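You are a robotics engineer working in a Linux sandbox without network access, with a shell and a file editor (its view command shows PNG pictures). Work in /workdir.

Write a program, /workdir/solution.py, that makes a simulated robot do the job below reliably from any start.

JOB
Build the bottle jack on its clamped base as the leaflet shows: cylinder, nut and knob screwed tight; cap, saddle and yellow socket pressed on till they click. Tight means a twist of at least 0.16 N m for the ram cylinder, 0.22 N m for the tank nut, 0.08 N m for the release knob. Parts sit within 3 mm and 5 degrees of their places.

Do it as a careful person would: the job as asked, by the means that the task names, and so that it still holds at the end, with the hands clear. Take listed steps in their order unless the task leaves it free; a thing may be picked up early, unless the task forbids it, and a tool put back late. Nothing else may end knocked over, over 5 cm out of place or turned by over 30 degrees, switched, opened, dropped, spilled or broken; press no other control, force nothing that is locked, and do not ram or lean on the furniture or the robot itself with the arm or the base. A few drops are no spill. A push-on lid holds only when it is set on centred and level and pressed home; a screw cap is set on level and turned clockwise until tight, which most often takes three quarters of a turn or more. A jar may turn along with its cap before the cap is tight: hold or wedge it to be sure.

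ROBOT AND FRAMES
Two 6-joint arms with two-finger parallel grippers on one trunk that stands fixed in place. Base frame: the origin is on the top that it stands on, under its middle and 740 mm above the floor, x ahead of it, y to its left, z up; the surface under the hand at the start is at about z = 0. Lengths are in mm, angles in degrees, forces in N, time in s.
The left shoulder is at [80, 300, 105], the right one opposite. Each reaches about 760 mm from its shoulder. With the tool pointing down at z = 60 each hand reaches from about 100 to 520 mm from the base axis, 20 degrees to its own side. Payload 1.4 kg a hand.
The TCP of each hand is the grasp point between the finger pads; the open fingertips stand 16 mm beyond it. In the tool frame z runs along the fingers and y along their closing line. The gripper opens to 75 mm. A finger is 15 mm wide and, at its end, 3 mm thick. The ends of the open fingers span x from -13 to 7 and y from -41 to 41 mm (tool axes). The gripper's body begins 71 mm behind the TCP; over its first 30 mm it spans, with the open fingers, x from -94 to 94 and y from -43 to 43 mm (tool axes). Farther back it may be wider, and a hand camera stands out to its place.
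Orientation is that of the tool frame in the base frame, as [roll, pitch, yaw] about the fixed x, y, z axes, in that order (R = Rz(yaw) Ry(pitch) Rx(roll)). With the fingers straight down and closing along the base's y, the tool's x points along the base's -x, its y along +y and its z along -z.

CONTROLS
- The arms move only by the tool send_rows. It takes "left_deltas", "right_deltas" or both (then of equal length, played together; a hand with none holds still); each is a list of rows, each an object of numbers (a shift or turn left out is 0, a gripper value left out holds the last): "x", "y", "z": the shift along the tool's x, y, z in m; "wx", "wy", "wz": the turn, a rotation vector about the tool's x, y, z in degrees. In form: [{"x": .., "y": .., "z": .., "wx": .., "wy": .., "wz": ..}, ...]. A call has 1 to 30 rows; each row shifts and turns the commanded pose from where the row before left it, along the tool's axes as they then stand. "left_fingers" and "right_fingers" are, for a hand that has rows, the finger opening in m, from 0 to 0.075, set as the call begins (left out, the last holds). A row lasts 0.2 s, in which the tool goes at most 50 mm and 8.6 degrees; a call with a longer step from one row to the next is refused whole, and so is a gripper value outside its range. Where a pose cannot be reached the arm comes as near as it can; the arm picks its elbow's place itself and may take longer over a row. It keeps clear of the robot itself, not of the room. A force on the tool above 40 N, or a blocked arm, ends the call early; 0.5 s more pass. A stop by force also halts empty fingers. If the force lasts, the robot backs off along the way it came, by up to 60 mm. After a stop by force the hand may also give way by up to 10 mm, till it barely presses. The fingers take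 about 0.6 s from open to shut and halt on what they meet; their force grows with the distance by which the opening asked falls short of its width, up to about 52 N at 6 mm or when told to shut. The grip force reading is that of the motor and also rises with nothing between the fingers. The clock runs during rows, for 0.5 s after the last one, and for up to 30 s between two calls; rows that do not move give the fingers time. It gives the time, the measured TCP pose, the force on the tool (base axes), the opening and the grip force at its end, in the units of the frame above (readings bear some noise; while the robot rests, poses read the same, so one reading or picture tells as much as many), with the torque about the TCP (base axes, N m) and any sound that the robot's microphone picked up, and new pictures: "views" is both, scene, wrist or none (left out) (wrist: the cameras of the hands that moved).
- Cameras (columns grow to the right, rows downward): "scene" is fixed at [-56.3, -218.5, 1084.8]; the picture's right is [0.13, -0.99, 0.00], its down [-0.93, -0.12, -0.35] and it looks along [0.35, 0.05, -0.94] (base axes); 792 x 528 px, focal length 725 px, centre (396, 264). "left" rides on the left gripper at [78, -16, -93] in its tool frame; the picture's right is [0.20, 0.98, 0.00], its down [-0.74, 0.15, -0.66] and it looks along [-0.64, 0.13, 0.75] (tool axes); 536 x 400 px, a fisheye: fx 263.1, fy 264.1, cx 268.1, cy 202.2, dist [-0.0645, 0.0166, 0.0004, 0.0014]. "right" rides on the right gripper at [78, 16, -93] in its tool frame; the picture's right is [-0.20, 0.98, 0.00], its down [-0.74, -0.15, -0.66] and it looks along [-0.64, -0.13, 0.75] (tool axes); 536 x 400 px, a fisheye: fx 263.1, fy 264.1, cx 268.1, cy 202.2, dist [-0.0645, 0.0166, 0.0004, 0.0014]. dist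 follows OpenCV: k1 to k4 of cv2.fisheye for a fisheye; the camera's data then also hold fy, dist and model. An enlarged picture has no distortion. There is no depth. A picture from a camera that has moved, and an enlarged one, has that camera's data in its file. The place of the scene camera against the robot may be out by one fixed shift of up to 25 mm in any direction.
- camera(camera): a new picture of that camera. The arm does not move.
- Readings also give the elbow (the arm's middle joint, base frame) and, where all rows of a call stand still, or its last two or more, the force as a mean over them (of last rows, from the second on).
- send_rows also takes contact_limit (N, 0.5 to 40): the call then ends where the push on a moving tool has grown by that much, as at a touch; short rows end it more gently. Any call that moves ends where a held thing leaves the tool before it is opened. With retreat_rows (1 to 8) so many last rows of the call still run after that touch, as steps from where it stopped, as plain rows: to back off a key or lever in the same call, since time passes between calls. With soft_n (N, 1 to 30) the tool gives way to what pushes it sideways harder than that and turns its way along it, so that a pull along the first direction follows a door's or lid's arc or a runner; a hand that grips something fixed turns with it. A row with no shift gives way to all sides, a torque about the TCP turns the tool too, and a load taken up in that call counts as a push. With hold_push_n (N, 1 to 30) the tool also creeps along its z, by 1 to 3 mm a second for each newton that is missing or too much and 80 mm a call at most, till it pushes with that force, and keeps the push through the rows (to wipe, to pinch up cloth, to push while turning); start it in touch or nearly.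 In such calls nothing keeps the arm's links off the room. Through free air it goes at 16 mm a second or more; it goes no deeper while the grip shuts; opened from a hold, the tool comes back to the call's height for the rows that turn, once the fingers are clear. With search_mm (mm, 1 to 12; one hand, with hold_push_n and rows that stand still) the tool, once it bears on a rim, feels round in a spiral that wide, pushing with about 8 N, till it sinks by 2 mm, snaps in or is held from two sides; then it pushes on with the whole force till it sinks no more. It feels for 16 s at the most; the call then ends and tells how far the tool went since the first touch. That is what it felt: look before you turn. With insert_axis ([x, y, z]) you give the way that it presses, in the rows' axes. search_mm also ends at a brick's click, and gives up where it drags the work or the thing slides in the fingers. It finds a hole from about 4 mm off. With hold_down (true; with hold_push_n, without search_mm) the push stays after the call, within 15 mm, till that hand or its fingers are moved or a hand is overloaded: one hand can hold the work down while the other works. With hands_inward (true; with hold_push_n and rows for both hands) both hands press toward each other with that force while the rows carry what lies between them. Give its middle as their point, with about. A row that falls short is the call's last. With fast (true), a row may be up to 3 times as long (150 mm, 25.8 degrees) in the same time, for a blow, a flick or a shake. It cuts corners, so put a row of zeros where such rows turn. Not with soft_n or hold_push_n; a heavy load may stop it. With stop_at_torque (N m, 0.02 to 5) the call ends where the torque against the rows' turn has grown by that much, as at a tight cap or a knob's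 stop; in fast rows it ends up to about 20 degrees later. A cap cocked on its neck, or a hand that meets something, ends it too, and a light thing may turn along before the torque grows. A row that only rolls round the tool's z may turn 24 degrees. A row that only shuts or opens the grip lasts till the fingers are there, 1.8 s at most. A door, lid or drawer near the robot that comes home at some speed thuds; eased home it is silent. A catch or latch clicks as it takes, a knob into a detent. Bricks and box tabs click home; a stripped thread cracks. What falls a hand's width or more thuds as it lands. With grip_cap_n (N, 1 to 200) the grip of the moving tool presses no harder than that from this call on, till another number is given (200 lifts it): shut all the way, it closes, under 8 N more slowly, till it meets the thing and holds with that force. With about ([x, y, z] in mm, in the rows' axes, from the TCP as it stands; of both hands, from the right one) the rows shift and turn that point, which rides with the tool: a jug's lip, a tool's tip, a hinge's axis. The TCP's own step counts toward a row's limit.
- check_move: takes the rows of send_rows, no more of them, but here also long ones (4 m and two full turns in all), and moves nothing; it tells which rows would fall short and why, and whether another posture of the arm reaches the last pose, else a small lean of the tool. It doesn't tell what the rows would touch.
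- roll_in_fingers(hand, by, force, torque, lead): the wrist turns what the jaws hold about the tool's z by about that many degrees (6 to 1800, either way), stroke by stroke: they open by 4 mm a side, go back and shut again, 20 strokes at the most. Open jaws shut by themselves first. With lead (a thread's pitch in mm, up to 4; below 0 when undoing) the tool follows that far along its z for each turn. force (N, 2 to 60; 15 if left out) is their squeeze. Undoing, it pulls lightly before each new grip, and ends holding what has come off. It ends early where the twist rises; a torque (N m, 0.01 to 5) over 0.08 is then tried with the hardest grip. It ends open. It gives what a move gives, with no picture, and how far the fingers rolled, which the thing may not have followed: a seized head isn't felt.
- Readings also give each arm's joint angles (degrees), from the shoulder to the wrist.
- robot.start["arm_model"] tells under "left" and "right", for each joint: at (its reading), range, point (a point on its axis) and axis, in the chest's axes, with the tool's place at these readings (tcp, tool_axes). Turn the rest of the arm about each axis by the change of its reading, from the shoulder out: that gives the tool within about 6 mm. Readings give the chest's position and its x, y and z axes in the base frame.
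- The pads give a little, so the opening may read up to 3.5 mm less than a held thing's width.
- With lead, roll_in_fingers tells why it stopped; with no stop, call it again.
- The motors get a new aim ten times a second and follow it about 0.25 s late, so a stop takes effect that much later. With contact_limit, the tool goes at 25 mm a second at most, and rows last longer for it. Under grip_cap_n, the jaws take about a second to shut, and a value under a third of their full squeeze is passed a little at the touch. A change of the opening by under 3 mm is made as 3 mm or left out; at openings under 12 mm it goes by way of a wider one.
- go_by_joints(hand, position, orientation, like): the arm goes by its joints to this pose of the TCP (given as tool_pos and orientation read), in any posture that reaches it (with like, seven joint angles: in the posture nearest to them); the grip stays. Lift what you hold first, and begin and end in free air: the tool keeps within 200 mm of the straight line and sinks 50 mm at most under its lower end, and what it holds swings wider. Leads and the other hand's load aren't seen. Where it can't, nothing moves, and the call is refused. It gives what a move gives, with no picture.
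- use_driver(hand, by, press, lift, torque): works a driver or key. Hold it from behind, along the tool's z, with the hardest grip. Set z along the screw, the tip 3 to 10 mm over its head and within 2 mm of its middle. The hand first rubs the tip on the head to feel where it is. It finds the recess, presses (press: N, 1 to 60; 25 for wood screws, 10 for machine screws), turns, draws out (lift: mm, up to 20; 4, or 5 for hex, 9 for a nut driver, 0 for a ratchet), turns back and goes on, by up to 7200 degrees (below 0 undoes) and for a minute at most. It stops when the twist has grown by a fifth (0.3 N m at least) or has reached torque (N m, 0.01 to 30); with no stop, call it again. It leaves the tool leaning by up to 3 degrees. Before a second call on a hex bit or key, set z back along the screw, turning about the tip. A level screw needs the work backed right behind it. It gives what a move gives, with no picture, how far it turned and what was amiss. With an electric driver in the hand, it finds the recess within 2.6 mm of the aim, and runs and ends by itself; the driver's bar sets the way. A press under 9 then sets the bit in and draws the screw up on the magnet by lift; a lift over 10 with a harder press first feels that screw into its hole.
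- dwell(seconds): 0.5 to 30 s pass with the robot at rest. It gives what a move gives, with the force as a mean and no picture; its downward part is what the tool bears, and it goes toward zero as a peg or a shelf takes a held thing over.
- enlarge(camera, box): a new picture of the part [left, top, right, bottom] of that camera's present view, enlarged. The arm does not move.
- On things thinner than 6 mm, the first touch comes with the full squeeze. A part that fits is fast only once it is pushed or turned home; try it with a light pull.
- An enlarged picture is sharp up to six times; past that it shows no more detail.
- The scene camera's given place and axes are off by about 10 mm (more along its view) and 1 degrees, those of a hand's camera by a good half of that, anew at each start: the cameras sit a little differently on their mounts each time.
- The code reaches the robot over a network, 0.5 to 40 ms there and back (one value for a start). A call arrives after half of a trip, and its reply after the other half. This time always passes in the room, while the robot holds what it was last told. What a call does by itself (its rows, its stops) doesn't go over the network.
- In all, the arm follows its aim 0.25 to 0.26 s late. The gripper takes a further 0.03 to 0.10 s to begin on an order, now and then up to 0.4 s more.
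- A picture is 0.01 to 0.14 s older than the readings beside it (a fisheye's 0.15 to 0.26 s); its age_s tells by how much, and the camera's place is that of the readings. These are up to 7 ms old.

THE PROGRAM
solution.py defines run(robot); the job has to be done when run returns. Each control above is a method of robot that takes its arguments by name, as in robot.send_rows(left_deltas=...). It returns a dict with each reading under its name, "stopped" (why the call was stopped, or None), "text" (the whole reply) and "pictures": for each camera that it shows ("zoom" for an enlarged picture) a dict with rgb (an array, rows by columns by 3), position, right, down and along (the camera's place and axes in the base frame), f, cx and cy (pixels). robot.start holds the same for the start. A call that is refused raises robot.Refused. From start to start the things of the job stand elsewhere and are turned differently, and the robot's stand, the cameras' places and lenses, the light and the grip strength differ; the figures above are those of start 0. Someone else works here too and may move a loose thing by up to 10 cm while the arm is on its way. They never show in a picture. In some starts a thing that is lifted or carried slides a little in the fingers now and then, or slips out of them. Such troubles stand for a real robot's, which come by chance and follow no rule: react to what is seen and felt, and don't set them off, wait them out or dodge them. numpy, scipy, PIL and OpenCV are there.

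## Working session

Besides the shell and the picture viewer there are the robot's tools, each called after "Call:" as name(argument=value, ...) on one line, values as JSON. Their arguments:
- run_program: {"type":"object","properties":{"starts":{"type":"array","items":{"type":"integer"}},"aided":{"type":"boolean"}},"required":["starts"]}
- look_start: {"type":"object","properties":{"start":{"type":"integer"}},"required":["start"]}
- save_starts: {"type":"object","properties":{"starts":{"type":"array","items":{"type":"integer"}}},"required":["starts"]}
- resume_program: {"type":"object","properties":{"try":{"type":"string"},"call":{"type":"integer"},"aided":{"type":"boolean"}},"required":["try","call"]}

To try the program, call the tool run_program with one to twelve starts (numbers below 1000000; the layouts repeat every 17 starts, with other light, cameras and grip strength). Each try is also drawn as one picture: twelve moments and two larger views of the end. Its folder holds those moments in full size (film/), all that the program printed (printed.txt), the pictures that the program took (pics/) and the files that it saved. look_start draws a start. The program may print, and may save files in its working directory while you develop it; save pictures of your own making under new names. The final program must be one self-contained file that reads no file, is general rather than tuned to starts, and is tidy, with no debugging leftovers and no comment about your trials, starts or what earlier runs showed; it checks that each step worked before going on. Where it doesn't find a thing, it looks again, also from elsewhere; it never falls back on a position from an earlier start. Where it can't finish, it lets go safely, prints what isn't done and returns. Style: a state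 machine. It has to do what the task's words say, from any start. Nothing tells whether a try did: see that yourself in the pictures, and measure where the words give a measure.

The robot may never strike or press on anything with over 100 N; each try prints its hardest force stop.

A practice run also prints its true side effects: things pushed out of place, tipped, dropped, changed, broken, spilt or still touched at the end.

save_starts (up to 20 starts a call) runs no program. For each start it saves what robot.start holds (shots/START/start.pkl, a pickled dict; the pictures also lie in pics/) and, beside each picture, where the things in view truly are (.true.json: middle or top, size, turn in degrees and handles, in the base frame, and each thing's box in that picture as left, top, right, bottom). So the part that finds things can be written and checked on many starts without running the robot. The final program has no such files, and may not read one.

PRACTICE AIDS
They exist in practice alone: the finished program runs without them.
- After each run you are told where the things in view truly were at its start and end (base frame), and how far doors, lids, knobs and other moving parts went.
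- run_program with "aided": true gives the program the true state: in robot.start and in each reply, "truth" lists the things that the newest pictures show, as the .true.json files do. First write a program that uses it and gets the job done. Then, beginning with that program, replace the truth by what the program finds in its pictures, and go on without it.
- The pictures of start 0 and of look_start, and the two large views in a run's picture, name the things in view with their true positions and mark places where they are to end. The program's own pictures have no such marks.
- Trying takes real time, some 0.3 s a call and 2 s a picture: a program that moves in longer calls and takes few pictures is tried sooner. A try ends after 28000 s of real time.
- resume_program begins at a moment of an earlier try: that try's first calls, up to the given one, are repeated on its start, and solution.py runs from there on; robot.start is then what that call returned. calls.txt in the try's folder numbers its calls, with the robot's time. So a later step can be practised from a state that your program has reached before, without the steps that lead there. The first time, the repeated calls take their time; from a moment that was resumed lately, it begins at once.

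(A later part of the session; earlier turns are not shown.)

```bash
cd /workdir && cat src/k_work.py
```

```text
# ---------------------------------------------------------------------------
# Handling: take a part, set it on its seat, fasten it, let go
# ---------------------------------------------------------------------------

def close_on(arm, name):
    """Shut the fingers on a part; if they meet its wider foot, try again a little higher."""
    start = arm.tool()
    for rise in (2, 3.5, 5, 6):
        width = arm.jaws(0, PARTS[name].squeeze)
        arm.forget_lag(1)
        if arm.grips(name):
            return
        arm.jaws(jaw_opening(name, arm.width))
        if width < arm.width:
            break
        arm.settle(raised(start, rise))
    raise Setback(f"the fingers did not close on the {name}")


def take(cell, name, hold):
    """Look at a part from close by and grip it."""
    arm, level = hold.arm, is_level(name, hold.part)
    arm.other().park()
    arm.width = hold.width
    arm.jaws(hold.opening(name))
    arm.travel(backed_off(hold.tool(), hold.way))
    for share, doubt in ((0.4, 5.0), (0.0, 1.5)):
        seen = cell.sight(arm.hand, name, hold.part, resting(doubt) + spreads(0, 0, 1.5, 2, 2, 0) * (not level))
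        if seen is None:
            raise Setback(f"the {name} is not where it was")
        hold.part = cell.things[name] = seen
        if share:
            arm.settle(backed_off(hold.tool(), hold.way), tolerance=4, tries=2)
        arm.line(backed_off(hold.tool(), hold.way * share + unit(hold.way) * 2), step=8 if share else 3.5, lead=0.5)
    arm.settle(hold.tool())
    close_on(arm, name)
    seen = cell.sight(arm.hand, name, hold.part, spreads(1, 1, 0.3, 0.7, 0.7, 3))
    arm.held, arm.grip = name, inv(arm.tool()) @ (hold.part if seen is None else seen)
    del cell.things[name]


def lift(cell, arm, height):
    """Take over the held part's weight and draw it straight up; farther, if it has slid down meanwhile."""
    name, goal = arm.held, arm.carried(arm.q)[2] + height
    arm.load = PARTS[name].mass
    while height > 6:
        start = arm.tool()
        arm.press(start, 0)
        for level in [*np.linspace(0, height + 6, 6 if height > 20 else 2)[1:], height + 6, height + 6]:
            if (arm.tool() - start)[2, 3] < height:
                arm.nudge(raised(start, level), arm.grip[:3, 3])
            if arm.push() < -4 * FRICTION:
                let_go(cell, arm)
                raise Setback(f"the {name} does not come free")
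        reached = arm.carried(arm.q)[2]
        watch_grip(cell, arm, 1.5)
        height = min(goal, reached) - arm.carried(arm.q)[2]


def watch_grip(cell, arm, doubt=0.0):
    """Make sure that the hand still has its part, and measure how far that has slid; a larger slip has to fit better."""
    if not arm.grips(arm.held):
        raise Setback(f"the {arm.held} has left the fingers")
    best = close = cell.sight_held(arm, 0.7)
    far = max(SHAPES[arm.held].radius / 3, 8) * (close[0] < 0.5)
    for slide, handicap in ((doubt, 0), (far, 0.06)):
        score, grip = cell.sight_held(arm, slide) if slide else best
        if score > best[0] + handicap:
            best = score, grip
    arm.grip = best[1]


def carry_over(cell, hold):
    """Carry the held part to over its next place, wherever in the fingers it has slid to."""
    arm, middle = hold.arm, SHAPES[hold.arm.held].middle
    slid = apply(hold.tool() @ arm.grip, middle) - apply(hold.part, middle)
    arm.travel(shifted(hold.tool(), hold.lift * EZ - slid * (norm(slid) > 5)))
    if arm.push() > 1.5 * FRICTION:
        arm.relax()
    watch_grip(cell, arm, 2.5)


def find_seat(cell, camera, name):
    """The part's seat as a camera sees it from where it is."""
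    part = PARTS[name]
    jack = cell.sight_jack(camera)
    jack = cell.rig.jack() if jack is None else jack
    seat = jack @ pose(part.seat)
    if part.onto != "jack":
        under = jack @ pose(PARTS[part.onto].seat)
        seen = cell.sight(camera, part.onto, under, spreads(0.5, 0.5, 0.3, 0.2, 0.2, 0.1))
        top = SHAPES[part.onto].high * EZ
        off = np.zeros(3) if seen is None else (apply(seen, top) - apply(under, top)) * (1, 1, 0)
        seat = shifted(seat, off * (norm(off) < 4))
    return seat


def find_on_seat(cell, name, camera=None):
    """Look for a part at its seat, from one side after another; gives how far it is off at each sighting."""
    part, eyes = PARTS[name], []
    cell.things.setdefault(name, cell.rig.jack() @ pose(part.seat))
    for _ in range(3):
        if eyes or camera is None:
            camera = cell.look_at(apply(cell.things[name], SHAPES[name].middle), (220, 280, 350), (45, 57, 68), name, eyes)
        eyes.append(cell.eye(camera))
        jack = cell.sight_jack(camera)
        seat = (cell.rig.jack() if jack is None else jack) @ pose(part.seat)
        seen = cell.sight(camera, name, raised(seat, part.stop / 2), spreads(0.7, 0.7, 4, 2, 2, 12))
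        if seen is not None:
            cell.things[name] = cell.rig.jack() @ pose(part.seat) @ inv(seat) @ seen
            log("CHECK", name, twist_between(seat, seen))  # dev
            yield twist_between(seat, seen)


def sits_right(name, off):
    """Whether a part is home, as far as the eye can tell. A catch that has taken leaves it no other place."""
    if PARTS[name].clicks:
        return norm(off[:3]) < 5 and norm(off[3:6 if name == "socket" else 5]) < 7
    return norm(off[:3] * (0.75, 0.75, 1)) < 2.3 and norm(off[3:5]) < 4


def tool_over(arm, seat, height):
    """The tool pose that puts the held part straight over its seat, at about the tool's present heading."""
    lying = inv(seat) @ arm.tool() @ arm.grip
    turn = 0.0 if arm.held == "socket" else heading(lying[:3, 0])
    return seat @ pose(height * EZ) @ spin(turn) @ inv(arm.grip)


def height_over(arm, seat):
    return (inv(seat) @ arm.tool() @ arm.grip)[2, 3]


def lower(arm, seat, height, step):
    """Bring the held part down its seat's axis, correcting its course at each step."""
    while True:
        now = height_over(arm, seat)
        arm.nudge(tool_over(arm, seat, max(height, now - step)), arm.grip[:3, 3])
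        if arm.push() > 2.5 * FRICTION:
            arm.relax()
            raise Setback(f"the {arm.held} meets something on its way down")
        if now - step <= height:
            return


def steer_in(cell, arm, seat, fine):
    """Guide the held part into the mouth of its fit, a millimetre at a time."""
    for _ in range(24):
        off = (inv(seat) @ arm.tool() @ arm.grip)[:3, 3]
        if off[2] < fine - 3 or arm.push() > 3.5:
            break
        astray = norm(off[:2]) > 0.6 and fine < off[2] < fine + 2.5
        arm.nudge(tool_over(arm, seat, off[2] - 1.3 * (not astray)), arm.grip[:3, 3])
    log("entered", off, (inv(cell.rig.jack()) @ seat)[:3, 3])  # dev


def sink(arm, seat):
    """Let the held part down along whatever guides it, till it rests."""
    for _ in range(40):
        height = height_over(arm, seat)
        if arm.push() > FRICTION or height < -8:
            return
        arm.line(raised(arm.tool(), -np.clip(height / 3, 2, 10)), 6, lead=np.array([0.8, 0.8, 1, 1, 1, 1]))


def wiggle(arm, seat, radius):
    """Rub the held part round on the rim that it rests on, so that it finds its fit."""
    middle = tool_over(arm, seat, height_over(arm, seat))
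    angles = np.linspace(0, 4 * math.pi, 25)
    radii = radius * np.minimum(1.4 * np.sin(angles / 4), 1)
    aims = [arm.aim_for(shifted(middle, (r * math.cos(a), r * math.sin(a), 0)), 2.5) for a, r in zip(angles, radii)]
    arm.send(glide(arm.aim, aims[0], 6) + aims[1:])
    arm.press(tool_over(arm, seat, height_over(arm, seat)), 0)


def set_on(cell, name, hold):
    """Carry the held part over its seat and let it down into it; gives the seat as seen."""
    arm, part = hold.arm, PARTS[name]
    carry_over(cell, hold)
    seat = find_seat(cell, arm.hand, name)
    ends = np.array([tool_over(arm, seat, height) for height in (8 * (name == "seal"), part.clear + 8)])
    if arm.margin(ends).min() < -1 or arm.clearance(ends, hand_spheres(arm.width)).min() < -1.5:
        raise Setback(f"the {name} has slid too far in the fingers")
    lower(arm, seat, part.clear + 8, 10)
    lower(arm, seat, (part.fine if part.onto == "jack" else part.clear) + 5, 20)
    watch_grip(cell, arm)
    seat = find_seat(cell, arm.hand, name)
    if height_over(arm, seat) > part.fine + 9:
        lower(arm, seat, part.fine + 5, 7)
    steer_in(cell, arm, seat, part.fine)
    for radius in (2, 3, 4, 5.5, 7, 4, None) if name == "ram" else (2, 3, 4, 3, None):
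        sink(arm, seat)
        _, arm.grip = cell.sight_held(arm, 1)
        tips = -apply(inv(arm.grip), 16 * EZ)[2] * (name == "seal")
        log("stalled", (inv(seat) @ arm.tool() @ arm.grip)[:3, 3], tips)  # dev
        if height_over(arm, seat) < max(part.stop, tips) + max(2, part.fine / 12):
            return seat
        if radius:
            wiggle(arm, seat, radius)
    raise Setback(f"the {name} does not go onto its seat")


def set_down(cell, hold):
    """Carry the held part to a free place on the table and leave it there."""
    arm = hold.arm
    carry_over(cell, hold)
    for height in (12, 7, 4, *np.arange(2.5, -12, -1.5)):
        arm.nudge(raised(tool_over(arm, hold.part, 0), height), arm.grip[:3, 3])
        if arm.push() > (4 if height < 5 else 2 * FRICTION):
            break
    let_go(cell, arm)


def screw(arm, seat, sweep, free):
    """Turn the held part clockwise, stroke by stroke, till it has twice taken well over its torque.

    After the first `free` degrees it goes in short steps, and the torque is read after each.
    """
    name, part = arm.held, PARTS[arm.held]
    sweep -= sweep % (360 // part.yaws)
    arm.load, height = 0.0, height_over(arm, seat)
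    height = max(height, part.stop if height > part.stop - 2 else 0)
    home, tight = tool_over(arm, seat, 0), 0

    def turned(angles):
        return [seat @ spin(-a) @ inv(seat) @ raised(home, max(height - part.pitch * a / 360, 0)) for a in angles]

    for _ in range(int((part.stop / part.pitch + 3) * 360 / sweep)):
        angle = 0
        while angle < sweep and tight < 2:
            angles = steps(angle, min(max(free, angle + (7.5 if tight else 15)), sweep), 6)
            aims = [arm.aim_for(T, 2.5) for T in turned(angles)]
            arm.send(glide(arm.aim, aims[0], 6) * int(angle == 0) + aims[1:], rest=0)
            angle = angles[-1]
            tight += arm.twist() > part.torque + 0.05 and arm.twist(5) > part.torque + 0.11
        log("stroke", height, height_over(arm, seat), arm.twist(), angle, free)  # dev
        arm.relax()
        arm.jaws(jaw_opening(name, arm.width))
        height, free = height - part.pitch * angle / 360, free - angle
        aims = [arm.aim_for(raised(T, 0.5)) for T in turned(steps(angle, 0, 7.5))]
        arm.send(glide(arm.aim, aims[1], 6) + aims[2:], rest=1)
        if tight == 2:
            return
        arm.settle(turned([0])[0], 1.4, 3)
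        close_on(arm, name)
    raise Setback(f"the {name} does not get tight")


def steps(start, end, step):
    return np.linspace(start, end, math.ceil(abs(end - start) / step) + 1)


def click(cell, arm, seat):
    """Press the held part straight down, harder and harder, till it is heard to snap on.

    A part that has slid down beside its catch is rubbed round between the presses, till the catch takes it.
    """
    beside = height_over(arm, seat) < PARTS[arm.held].stop - 4
    for force in range(6, 17 if beside else 33, 2):
        if beside and 6 < force < 14 and not cell.clicked:
            wiggle(arm, seat, force - 5)
        if not cell.clicked:
            arm.press(tool_over(arm, seat, height_over(arm, seat)), force)
        if cell.clicked:
            return
    arm.relax()
    raise Setback(f"the {arm.held} does not click")


def let_go(cell, arm):
    """Leave the held part where it rests, and draw the hand back."""
    name = arm.held
    arm.load = 0.0
    arm.relax()
    cell.things[name] = arm.tool() @ arm.grip
    arm.jaws(jaw_opening(name, arm.width))
    arm.held = None
    arm.withdraw()
```

```bash
cd /workdir && cat src/i_plan.py src/e_models.py
```

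```text
# ---------------------------------------------------------------------------
# The parts, in the leaflet's order, and how to get each to its seat
# ---------------------------------------------------------------------------

@dataclasses.dataclass(frozen=True)
class Part:
    seat: tuple          # its foot in the jack's frame, when home
    width: float         # across the grip
    band: tuple          # the heights between which it can be gripped
    heights: tuple       # where to grip it
    squeeze: float       # N
    mass: float          # kg
    clear: float         # it is free of the jack this far over the seat,
    fine: float          # the close fit begins here,
    stop: float = 0.0    # and here it meets its thread or its catch
    onto: str = "jack"   # the thing that centres it
    over: str = ""       # the loose part that it covers
    clicks: bool = False
    pitch: float = 0.0
    torque: float = 0.0  # N m that count as tight
    lean: float = 20.0   # the favoured lean of the tool
    yaws: int = 24       # like grips around its axis


PARTS = {
    "knob": Part((50, -40, 22), 23.7, (22.5, 32), (27,), 35, 0.04, 12, 12, 7.5, pitch=1.25, torque=0.08, lean=10),
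    "cap": Part((50, 34, 24), 18, (1, 13.4), (8, 10.5), 35, 0.01, 8, 8, 1.5, clicks=True, lean=10),
    "seal": Part((0, 0, 18), 58, (0, 3.4), (1.8,), 14, 0.01, 9, 9, lean=0),
    "cylinder": Part((0, 0, 18), 32, (10, 101), (70, 85), 55, 0.25, 9, 8.6, 4.5, pitch=1.5, torque=0.16),
    "ram": Part((0, 0, 18), 24, (2, 132.5), (125, 75), 50, 0.42, 112, 112, onto="cylinder", lean=30),
    "tank": Part((0, 0, 22), 56, (5, 99), (65, 80), 35, 0.25, 139, 4.6, over="seal", lean=30),
    "nut": Part((0, 0, 122), 44, (10.5, 22.5), (17.5, 19), 45, 0.15, 39, 20.5, 4.5, "ram", "tank", pitch=1.5, torque=0.22, yaws=6),
    "saddle": Part((0, 0, 152), 30, (0.5, 15), (8,), 50, 0.07, 8, 8, 1.5, "ram", clicks=True),
    "plunger": Part((92, -2, 24), 12, (39, 58), (50,), 35, 0.05, 36, 36),
    "socket": Part((92, 5.5, 74), 19, (22.3, 22.3), (22.3,), 50, 0.05, 10, 10, 6.5, over="plunger", clicks=True, lean=10, yaws=1),
}
FINGERS_DOWN = np.diag([-1.0, 1.0, -1.0])
HOVER = 14.0
IMPOSSIBLE = -1000.0
GripLine = collections.namedtuple("GripLine", "frame width contact leans handicap")
Grasps = collections.namedtuple("Grasps", "poses worth widths ways")


def jaw_opening(name, width, gap=5.0):
    return min(75.0, width + 2 * gap + 6 * (name == "nut"))


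def grip_lines(name, makeshift):
    """The sides from which a part can be gripped; the origin of each frame is the point to grip."""
    part, shape, leans = PARTS[name], SHAPES[name], range(-170, 186, 5 if makeshift else 10)
    if name == "socket":
        tube, mouth = np.linspace((0, -31, 22.3), (0, 31, 22.3), 80), np.linspace((-9, 0, 22.3), (9, 0, 22.3), 80)
        return ([GripLine(pose((0, y, 22.3)) @ spin(yaw), part.width, tube, leans, 0) for y in (2, 10) for yaw in (90, -90)]
                + [GripLine(spin(yaw) @ pose((-4, 0, 22.3)), 64, mouth, leans, 1) for yaw in (0, 180)])
    lines = [GripLine(pose(height * EZ), part.width, np.outer(np.linspace(*part.band, 80), EZ), leans, 0) for height in part.heights]
    if makeshift and name == "nut":
        lines.append(GripLine(pose(5 * EZ) @ spin(30), 56, np.linspace(0.3 * EZ, 9.6 * EZ, 80), leans, 2))
    if makeshift and name in ("cap", "saddle", "plunger"):
        face = shape.middle + np.linspace(-EX, EX, 80) * (shape.high[0] - 1.5)
        lines += [GripLine(pose(shape.middle, rot(EY * 90)) @ spin(yaw), shape.high[2], face, (0,), 1) for yaw in (90, -90)]
    return lines


@functools.lru_cache(maxsize=None)
def grasps(name, makeshift):
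    """Tool poses in the part's frame, the worth and width of each, and its three ways out (shifts in the tool's axes).

    The makeshift set is finer and has grips with the very fingertips, for parts that lie awkwardly.
    """
    part, shape, found = PARTS[name], SHAPES[name], []
    depths = (9.5, 13.5) if name == "seal" else (0,) if name in ("cylinder", "tank") else (0, 4, 8, 10.5)
    if makeshift:
        depths = {"seal": (9.5, 13.5, 14.4), "cylinder": (0, 6), "tank": (0, 6), "plunger": (4, 10.5, 12, 13.4)}.get(name, (2, 7, 10.5, 12.5))
    for frame, width, contact, leans, handicap in grip_lines(name, makeshift):
        length = norm(contact[-1] - contact[0])
        hand, shut = hand_spheres(width + 6), np.vstack([hand_spheres(0), hand_spheres(width / 2)])
        for lean, depth in itertools.product(leans, depths):
            G = frame @ pose(R=rot(EY * -lean) @ FINGERS_DOWN) @ pose(-depth * EZ)
            x, _, z = apply(inv(G), contact).T
            pad = length * np.mean((z < 16) & (z > -14) & (x < 6) & (x > 0.886 * z - 20))
            if (shape.distance(apply(G, hand[:, :3]), 45) - hand[:, 3] < 2 + 2 * (hand[:, 2] < -60)).any():
                continue
            ways = []
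            for way in WAYS_OUT:
                reaches = np.arange(10, 125, 5)
                gaps = (shape.distance(apply(G, shut[:, :3] + reaches[:, None, None] * way), 55) - shut[:, 3]).min(1)
                hits = (shape.distance(apply(G, hand[:, :3] + reaches[:, None, None] * way), 45) - hand[:, 3]).min() < 0
                ways.append(way * reaches[np.argmax(gaps > 12)] if gaps.max() > 12 and not hits else np.full(3, np.nan))
            worth = 3 * min(pad / min(length, 18), 1) - 3 - abs(lean - part.lean) / 40 - depth / 30 - 2 * (depth > 12 and name == "seal")
            found.append((G, worth - handicap, width, ways))
    return Grasps(*(np.array(column) for column in zip(*found)))


def raised(T, height):
    T = np.array(T)
    T[..., 2, 3] += height
    return T


def backed_off(T, way):
    T = np.array(T)
    T[..., :3, 3] += (T[..., :3, :3] @ way[..., None])[..., 0]
    return T


class Site:
    """A pose of a part, and how well each grasp of each hand can take or leave it there."""

    def __init__(self, cell, name, grips, T, lift, seat=False, taken=False):
        self.cell, self.name, self.grips, self.T, self.lift, self.seat, self.taken = cell, name, grips, T, lift, seat, taken
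        self.rest = self       # where the part is once it has been let go here
        self.screwing = seat and PARTS[name].pitch > 0
        yaws = 24 if self.screwing else PARTS[name].yaws
        self.turns = np.array([spin(360 * k / yaws) for k in range(yaws)])
        G, _, widths, ways = grips
        self.tools = tools = T @ self.turns @ G[:, None]
        hand = hand_spheres(widths.min())
        low = (tools[..., 2, :] @ np.c_[hand[:, :3], np.ones(len(hand))].T - hand[:, 3]).min(2)
        steep = (tools[..., 2, 2] < (-0.68 if seat and PARTS[name].clicks else -0.15)) & (low > -2 * (name == "seal"))
        self.merit, self.checked = np.full((2, *tools.shape[:2], 3), IMPOSSIBLE), False
        for merit, arm in zip(self.merit, cell.arms.values()):
            g, k = np.nonzero(steep)
            reach = arm.margin(tools[g, k]) > 2
            g, k = g[reach], k[reach]
            margin = np.min([arm.margin(raised(tools[g, k], height)) for height in (0, lift)], 0)
            overhang = np.linalg.norm(tools[g, k, :2, 3] - apply(T, SHAPES[name].middle)[:2], axis=1)
            strain = np.abs(arm.joints(tools[g, k])[:, 4:]) @ (1 / 150, 1 / 300) + np.maximum(overhang * PARTS[name].mass - 5, 0)
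            strain += seat * 9 * np.maximum(tools[g, k, 2, 2] + 0.7, 0)
            for tried in cell.tried:
                strain += (np.abs(tools[g, k] - tried)[:, :3] < (0.3, 0.3, 0.3, 30)).all((1, 2))
            for w in range(3):
                least = np.minimum(margin, arm.margin(backed_off(tools[g, k], ways[g, w])) + 1)
                merit[g, k, w] = np.where(least > 2, np.minimum(least - 8, 0) / 5 - strain - 0.4 * w, IMPOSSIBLE)
        self.sum_up()

    def room(self, arm, tools, pending):
        """The clearance of the pending grasps, with the jaws open and shut; a little of it is left within the robot's berth."""
        gaps, widths = np.full(pending.shape, -1.0), self.grips.widths
        for width in set(widths):
            these, shut = pending & (widths == width)[:, None], hand_spheres(width)
            if these.any():
                spheres = np.vstack([hand_spheres(jaw_opening(self.name, width, 4)), shut[shut[:, 2] > -5]])
                to_robot, to_things = arm.gaps(tools[these], spheres, [self.name], parked=True)
                gaps[these] = np.minimum(np.maximum(to_robot - arm.berth, (to_robot + 5) / 20), to_things)
        return gaps

    def check_room(self):
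        """Take into account what stands around."""
        lowest = 2 + 6 * self.seat if self.name == "seal" else -3 * (self.seat and PARTS[self.name].clicks)
        for merit, arm in zip(self.merit, self.cell.arms.values()):
            room = self.room(arm, raised(self.tools, lowest), merit.max(2) > IMPOSSIBLE)
            room = np.minimum(room, self.room(arm, raised(self.tools, self.lift), room > 0))
            pending = room > 0
            for w in range(3):
                gaps = np.where(pending & (merit[..., w] > IMPOSSIBLE), room, -1)
                for share in (0.45, 1):
                    tools = backed_off(self.tools, share * self.grips.ways[:, None, w])
                    gaps = np.minimum(gaps, self.room(arm, tools, gaps > 0))
                merit[..., w] = np.where(gaps > 0, merit[..., w] - 6 / (np.abs(gaps) + 1.5), IMPOSSIBLE)
                pending &= gaps < np.minimum(room, 6)
        self.checked = True
        self.sum_up()

    def sum_up(self):
        self.total = self.merit.max(3)
        if self.screwing:
            free = np.cumprod([np.roll(self.total > -4, k, axis=2) for k in range(1, 9)], 0)
            self.sweep = 15 * free.sum(0)
            self.total = np.where(self.sweep >= 60, self.total + (self.sweep - 120) / 40, IMPOSSIBLE)
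            if self.taken:
                self.total[..., np.arange(24) % (24 // PARTS[self.name].yaws) > 0] = IMPOSSIBLE
        self.worth = self.total.max(2)

    def rule_out(self, hold):
        alike = (np.abs(self.tools - hold.tool())[..., :3, :] < (0.01, 0.01, 0.01, 2)).all((2, 3))
        self.merit[HANDS.index(hold.arm.hand), alike] = IMPOSSIBLE
        self.sum_up()

    def hold(self, hand, g):
        """The best way for a hand to use a grasp here."""
        G, _, widths, ways = self.grips
        k = self.total[hand, g].argmax()
        return Hold(self.cell.arms[HANDS[hand]], self.T, self.turns[k] @ G[g], widths[g],
                    ways[g, self.merit[hand, g, k].argmax()], self.lift, self.sweep[hand, g, k] if self.screwing else 0)


@dataclasses.dataclass
class Hold:
    arm: Arm
    part: np.ndarray    # the part's pose
    grasp: np.ndarray   # the tool in the part's frame
    width: float
    way: np.ndarray     # the way out of it
    lift: float
    sweep: float        # degrees that the tool can turn clockwise from here

    def tool(self):
        return self.part @ self.grasp

    def opening(self, name):
        """How wide to open the jaws on the way in: amply, unless something stands close by."""
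        way = np.array([backed_off(self.tool(), self.way * share) for share in (0, 0.2, 0.45, 1)])
        return max((jaw_opening(name, self.width, gap) for gap in (4, 6, 8)), key=lambda opening: opening / 8 + min(
            self.arm.gaps(way, hand_spheres(opening), [name])[1].min(), 3))


def best_chain(sites):
    """The best chain of legs from the first site to the last, each leg a pair of holds; and its worth."""
    grasp_worth = sites[0].grips.worth
    while True:
        taking = np.array([site.rest.worth + grasp_worth for site in sites]).reshape(len(sites), -1)
        leaving = np.array([site.worth - (site.rest is not site) for site in sites]).reshape(len(sites), -1)
        legs = np.array([(leaving + row).max(1) for row in taking]) - 3
        chains, totals = [[0, k] for k in range(len(sites))], legs[0]
        for _ in range(2):
            longer = totals[:, None] + legs
            chains = [chains[via] + [k] if longer[via, k] > totals[k] else chains[k]
                      for k, via in enumerate(longer.argmax(0))]
            totals = np.maximum(totals, longer.max(0))
        if totals[-1] < IMPOSSIBLE / 2:
            return [], IMPOSSIBLE
        pairs = list(zip(chains[-1], chains[-1][1:]))
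        stops = [site for a, b in pairs for site in (sites[a].rest, sites[b])]
        unchecked = [site for site in stops if not site.checked]
        if unchecked:
            unchecked[0].check_room()
            continue
        choices = [divmod(int((taking[a] + leaving[b]).argmax()), len(grasp_worth)) for a, b in pairs]
        holds = [(sites[a].rest.hold(*choice), sites[b].hold(*choice)) for (a, b), choice in zip(pairs, choices)]
        for site, hold in zip(stops, itertools.chain(*holds)):
            if not hold.arm.is_allowed(hold.tool(), hold.opening(site.name)):
                site.rule_out(hold)
                break
        else:
            return holds, totals[-1] + 3


def free_spots(cell, name, count):
    """Points on the table, among the things but well clear of them, at which a part can be put down."""
    feet = np.array(list(ARM_FOOT.values()))
    planes = ConvexHull(np.vstack([feet] + [T[:3, 3] for T in cell.things.values()])[:, :2]).equations
    spots = TABLE_GRID[(TABLE_GRID[:, :2] @ planes[:, :2].T + planes[:, 2]).max(1) < 0]
    gaps = np.min([sphere_gaps(spots, 50, TRUNK)]
                  + [shape.distance(apply(inv(T), spots), 200) for other, (shape, T, _) in cell.obstacles().items()
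                     if other != name], 0)
    hands = (np.abs(cdist(spots, feet) - 365) < 155).sum(1)
    merit = np.minimum(gaps - SHAPES[name].radius - 55, 0) / 10 + (0, 4, 4.4) @ np.eye(3)[:, hands] + cell.chance.random(len(spots))
    return spots[np.argsort(-merit)[:count]] * (1, 1, 0)


def steady_tilts(name):
    return [tilt for tilt in (0, *TILTS.get(name, ())) if tilt < 180 and (name, tilt) != ("knob", 0)]


def spare_sites(cell, name, makeshift):
    """Sites on the table at which a part can be put down and taken anew."""
    ways = [(tilt, tilt) for tilt in steady_tilts(name)[:None if makeshift else 1]] + [*SETTLES.get(name, {}).items()] * makeshift
    for k, spot in enumerate(free_spots(cell, name, 15)):
        tilts, turn = ways[k % len(ways)], cell.chance.uniform(0, 360)
        site, *rest = (Site(cell, name, grasps(name, makeshift), shifted(laid(name, tilt, turn), spot), 15)
                       for tilt in dict.fromkeys(tilts))
        site.rest = rest[0] if rest else site
        yield site


def plan_legs(cell, name, makeshift):
    """The legs that bring a part to its seat, by way of the table if no one grip serves at both ends; and their worth."""
    part, T, grips = PARTS[name], cell.things[name], grasps(name, makeshift)
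    seat = Site(cell, name, grips, cell.rig.jack() @ pose(part.seat), part.clear + HOVER, seat=True)
    off = (inv(seat.T) @ T)[:3, 3]
    lift = 28 if name in ("ram", "plunger") else 15
    if norm(off[:2]) < 5 and off[2] < part.clear:
        lift = seat.lift - off[2]
        if part.pitch and off[2] < part.stop + 1:
            return best_chain([Site(cell, name, grips, T, 0, seat=True, taken=True)] * 2)
    flip = pose(2 * SHAPES[name].middle, rot(EY * 180))
    sources = [Site(cell, name, grips, U, lift) for U in [T] + [T @ flip] * (name in EITHER_WAY and tilt_of(T) > 45)]
    spares = []
    while True:
        legs, worth = max((best_chain([source, *spares, seat]) for source in sources), key=lambda plan: plan[1])
        log("PLAN", name, worth, [(a.arm.hand, round(angle_between(a.grasp[:3, 2], -EZ)), a.grasp[2, 3].round(), b.part[:3, 3].round().tolist(), round(tilt_of(b.part)), b.sweep) for a, b in legs], makeshift)  # dev
        stuck = all(source.worth.max() == IMPOSSIBLE for source in sources)
        if stuck or len(spares) >= 45 + 45 * makeshift or worth > -7 - len(spares) / 3:
            return legs, worth
        spares += spare_sites(cell, name, makeshift)


def plan_aside(cell, arm):
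    """A hold in which the part that a hand has can be put on the table, whatever its grip."""
    name, grasp = arm.held, inv(arm.grip)
    level = 90 - heading(grasp[:3, 1])
    rolls = (0,) if name == "socket" else (level, level + 180)
    places = np.array([shifted(laid(name, tilt, turn), spot) @ spin(roll) for spot in free_spots(cell, name, 12)
                       for tilt in (*steady_tilts(name), *SETTLES.get(name, ())) for turn in range(0, 360, 30) for roll in rolls])
    margins = np.minimum(arm.margin(places @ grasp), arm.margin(raised(places @ grasp, 20)))
    places, margins = places[margins > 2], margins[margins > 2]
    if not len(places):
        raise Setback(f"there is no place for the {name}")
    gaps = arm.clearance(places @ grasp, hand_spheres(jaw_opening(name, arm.width)))
    best = (np.minimum(gaps, 0) + np.minimum(gaps, 10) / 10 + np.minimum(margins, 10) / 10 + 2 * places[:, 2, 2]).argmax()
    return Hold(arm, raised(places[best], max(-gaps[best], 0)), grasp, arm.width, np.zeros(3), 20, 0)


# ---------------------------------------------------------------------------
# The things of the job. A part's origin is the middle of its foot, z is its
# axis. The jack's origin is on the table under the ram, x toward the pump.
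# ---------------------------------------------------------------------------

Z_TO_X = np.array([[0, 0, 1.0], [1, 0, 0], [0, 1, 0]])
Z_TO_Y = rot(EX * -90)


def jack_casting():
    """The red solids of the jack's base."""
    return [
        prism(rounded(-41.6, 113.6, -57.6, 49.6, 13.5), 2.3, 16.6, smooth=True),
        Hull(prism(rounded(-40, 112, -56, 48, 12), 10, 18).corners),
        Round(18.2, 26.6, 24.25, bore=16.43),
        Round(18.2, 33.75, 9.8, bore=4.12, at=(50, -40)),
        Round(18.2, 23.9, 10, at=(50, 34)),
    ]


def jack_fittings():
    """Its steel and black ones: stud, pump, link and clamps."""
    arc = 5.73 * np.array([(math.cos(a), math.sin(a)) for a in np.linspace(0, math.pi, 7)])
    solids = [
        Round(23.9, 30.65, 5.71, at=(50, 34)),
        Round(30.65, 32, 5.71, 4.34, at=(50, 34)),
        Round(18.2, 59.7, 10.94, bore=6.06, at=(92, -2)),
        prism(np.vstack([arc + (0, 78.35), (0, 23.8) - arc]), -2.8, 2.8, smooth=True, frame=pose((92, 28, 0), Z_TO_X)),
    ]
    for x, heel in ((-52, -67), (124, 139)):
        solids += [prism(hexagon(12.93, (x, -34), 30), 25.25, 30.4), box(x - 19.3, x + 19.3, -43.3, -24.6, 18.2, 25),
                   Hull(box(heel - 4, heel + 4, -43, -25, 0, 18).corners)]
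    return solids


@functools.lru_cache(maxsize=32)
def hand_shape(opening):
    """The fingers and the gripper's body in the tool frame."""
    solids = [Hull(box(-94, 5, -43, 43, -83, -60).corners), Hull(box(-73, -15, -29, 29, -200, -83).corners)]
    knee = [(6, 0.57, -11.75), (-30.4, 0.59, -11.75), (6, 7.7, -11.75), (-30.4, 7.7, -11.75)]
    tip = [(5.7, 0, 16), (-5.8, 0, 16), (5.7, 2.9, 16), (-5.8, 2.9, 16)]
    root = [(6.2, 0, -40), (-64, 0, -40), (6.2, 19.26, -40), (-64, 19.26, -40)]
    heel = [(x, y, z) for x in (6, -93) for y in (0, 24) for z in (-50, -65)]
    for side in (1, -1):
        for corners, lines in ((knee + tip, [(1, 5), (2, 6), (3, 7), (4, 5), (4, 6), (6, 7)]),
                               (knee + root, [(2, 6)]), (root + heel, [])):
            solids.append(Hull((np.array(corners) + (0, opening / 2, 0)) * (1, side, 1), lines))
    return Shape(*solids)


def mouth(r, z, at):
    """The rim of a hole in a top face."""
    return Round(z - 0.01, z, r, at=at)


SHAPES = {
    "jack": Shape(*jack_casting(), *jack_fittings()),
    "knob": Shape(Round(0.5, 11.5, 3.97), Round(11.5, 14.55, 7.05), Round(14.55, 22.25, 4.5),
                  Round(22.25, 32, 11.85), Round(32, 33, 11.85, 11.05), plain=3),
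    "cap": Shape(Round(0, 7.8, 9, bore=6), Round(7.8, 13.46, 9), Round(13.46, 15, 9, 7.5)),
    "seal": Shape(Round(0.2, 3.25, 29, bore=24.9)),
    "cylinder": Shape(Round(0, 7.6, 16, bore=12.47), Round(7.6, 102.2, 16, bore=12.47),
                      Round(102.2, 111.2, 16, bore=12.47), Round(111.2, 112, 16, 15.5, bore=12.47)),
    "ram": Shape(Round(0, 1.2, 10.9, 12), Round(1.2, 7, 12), Round(7, 132.8, 12), Round(132.8, 134, 12, 10.9),
                 Round(134, 140.8, 6.95), Round(140.8, 142, 6.95, 5.75), glossy=True, ring="blue"),
    "tank": Shape(Round(0.15, 99.85, 28, bore=24.92)),
    "nut": Shape(Round(0.3, 9.6, 28, bore=16.4), prism(hexagon(43.5), 9.6, 22.7, bore=12.87)),
    "saddle": Shape(Round(0, 7.85, 15, bore=7.3), Round(7.85, 15, 15)),
    "plunger": Shape(Round(0, 1.5, 4.5, 5.95), Round(1.5, 6.5, 5.95), Round(6.5, 58.5, 5.95),
                     Round(58.5, 60, 5.95, 4.5), glossy=True, ring="dark"),
    "socket": Shape(Round(-32, 32, 9.55, bore=7.5, frame=pose((0, 0, 22.3), Z_TO_Y)), box(-9.1, -6.4, -14, 31.9, 0, 9.9),
                    box(6.4, 9.1, -14, 31.9, 0, 9.9), box(-9.1, 9.1, -14, 31.9, 9.9, 13.1)),
    "rack": Shape(box(-32, 32, -93, 93, 0, 26), mouth(7, 26, (0, -65)), mouth(13, 26, (0, -7)), mouth(16.8, 26, (0, 59))),
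    "rest": Shape(box(-40, 40, -36, 36, 0, 4), box(-40, 40, -16, -8, 4, 12), box(-40, 40, 8, 16, 4, 12)),
    "stand": Shape(box(-45, 45, -32, 32, 0, 6), box(-45, -5, -32, 32, 6, 22), box(14, 38, -32, 32, 6, 12),
                   mouth(4.4, 22, (-25, 0))),
    "leaflet": Shape(Hull([(-210, -94, 6), (210, -94, 6), (210, 56, 264), (-210, 56, 264), (-210, 100, 0), (210, 100, 0),
                           (-210, -94, 0), (210, -94, 0)], [(0, 1), (1, 2), (2, 3), (3, 0)])),
}
COLOURS = {"jack": "red", "leaflet": "any", "rack": "tan", "rest": "pale", "stand": "tan", "ram": "steel",
           "plunger": "steel", "seal": "white", "tank": "red", "socket": "yellow", "nut": "black",
           "cylinder": "steel", "saddle": "black", "cap": "black", "knob": "tan"}
TILTS = {"knob": (68, 180), "cap": (90, 180), "cylinder": (90,), "ram": (90,), "tank": (90,), "nut": (115, 180),
         "saddle": (90, 180), "plunger": (90,), "socket": (90, -90)}
# Tilts at which a part can be put down, and those at which it then comes to rest.
SETTLES = {"knob": {100: 68}, "cap": {20: 0, 105: 90}, "saddle": {25: 0, 102: 90}, "nut": {32: 0, 95: 115},
           "socket": {14: 0, -14: 0}}
BLIND_BORES = {"cap": 6.0, "saddle": 7.3}
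EITHER_WAY = ("seal", "tank")
HOLDERS = {"ram": ("rack", (0, -7, 6)), "plunger": ("rack", (0, -65, 6)), "seal": ("rest", (0, 0, 12))}


def laid(name, tilt, turn):
    """A thing's pose on the table, with its middle over the origin."""
    shape, R = SHAPES[name], rot(EZ * turn) @ rot(EY * tilt) @ rot(EZ * 30 * (name == "nut"))
    low = (shape.rows[shape.rows[:, 6] == 0, :3] @ R[2]).min() if tilt else 0.0
    return pose(-R @ shape.middle * (1, 1, 0) - low * EZ, R)


@functools.lru_cache(maxsize=None)
def rest_poses(name):
    """The ways in which a thing can stand or lie on the table; the upright ones first."""
    alike = {"jack": 360, "stand": 360, "socket": 360, "rack": 360, "rest": 180, "nut": 60}.get(name, 1)
    return [laid(name, tilt, turn) for tilt in (0, *TILTS.get(name, ()))
            for turn in range(0, 360 if tilt % 180 else alike, 12)]
```

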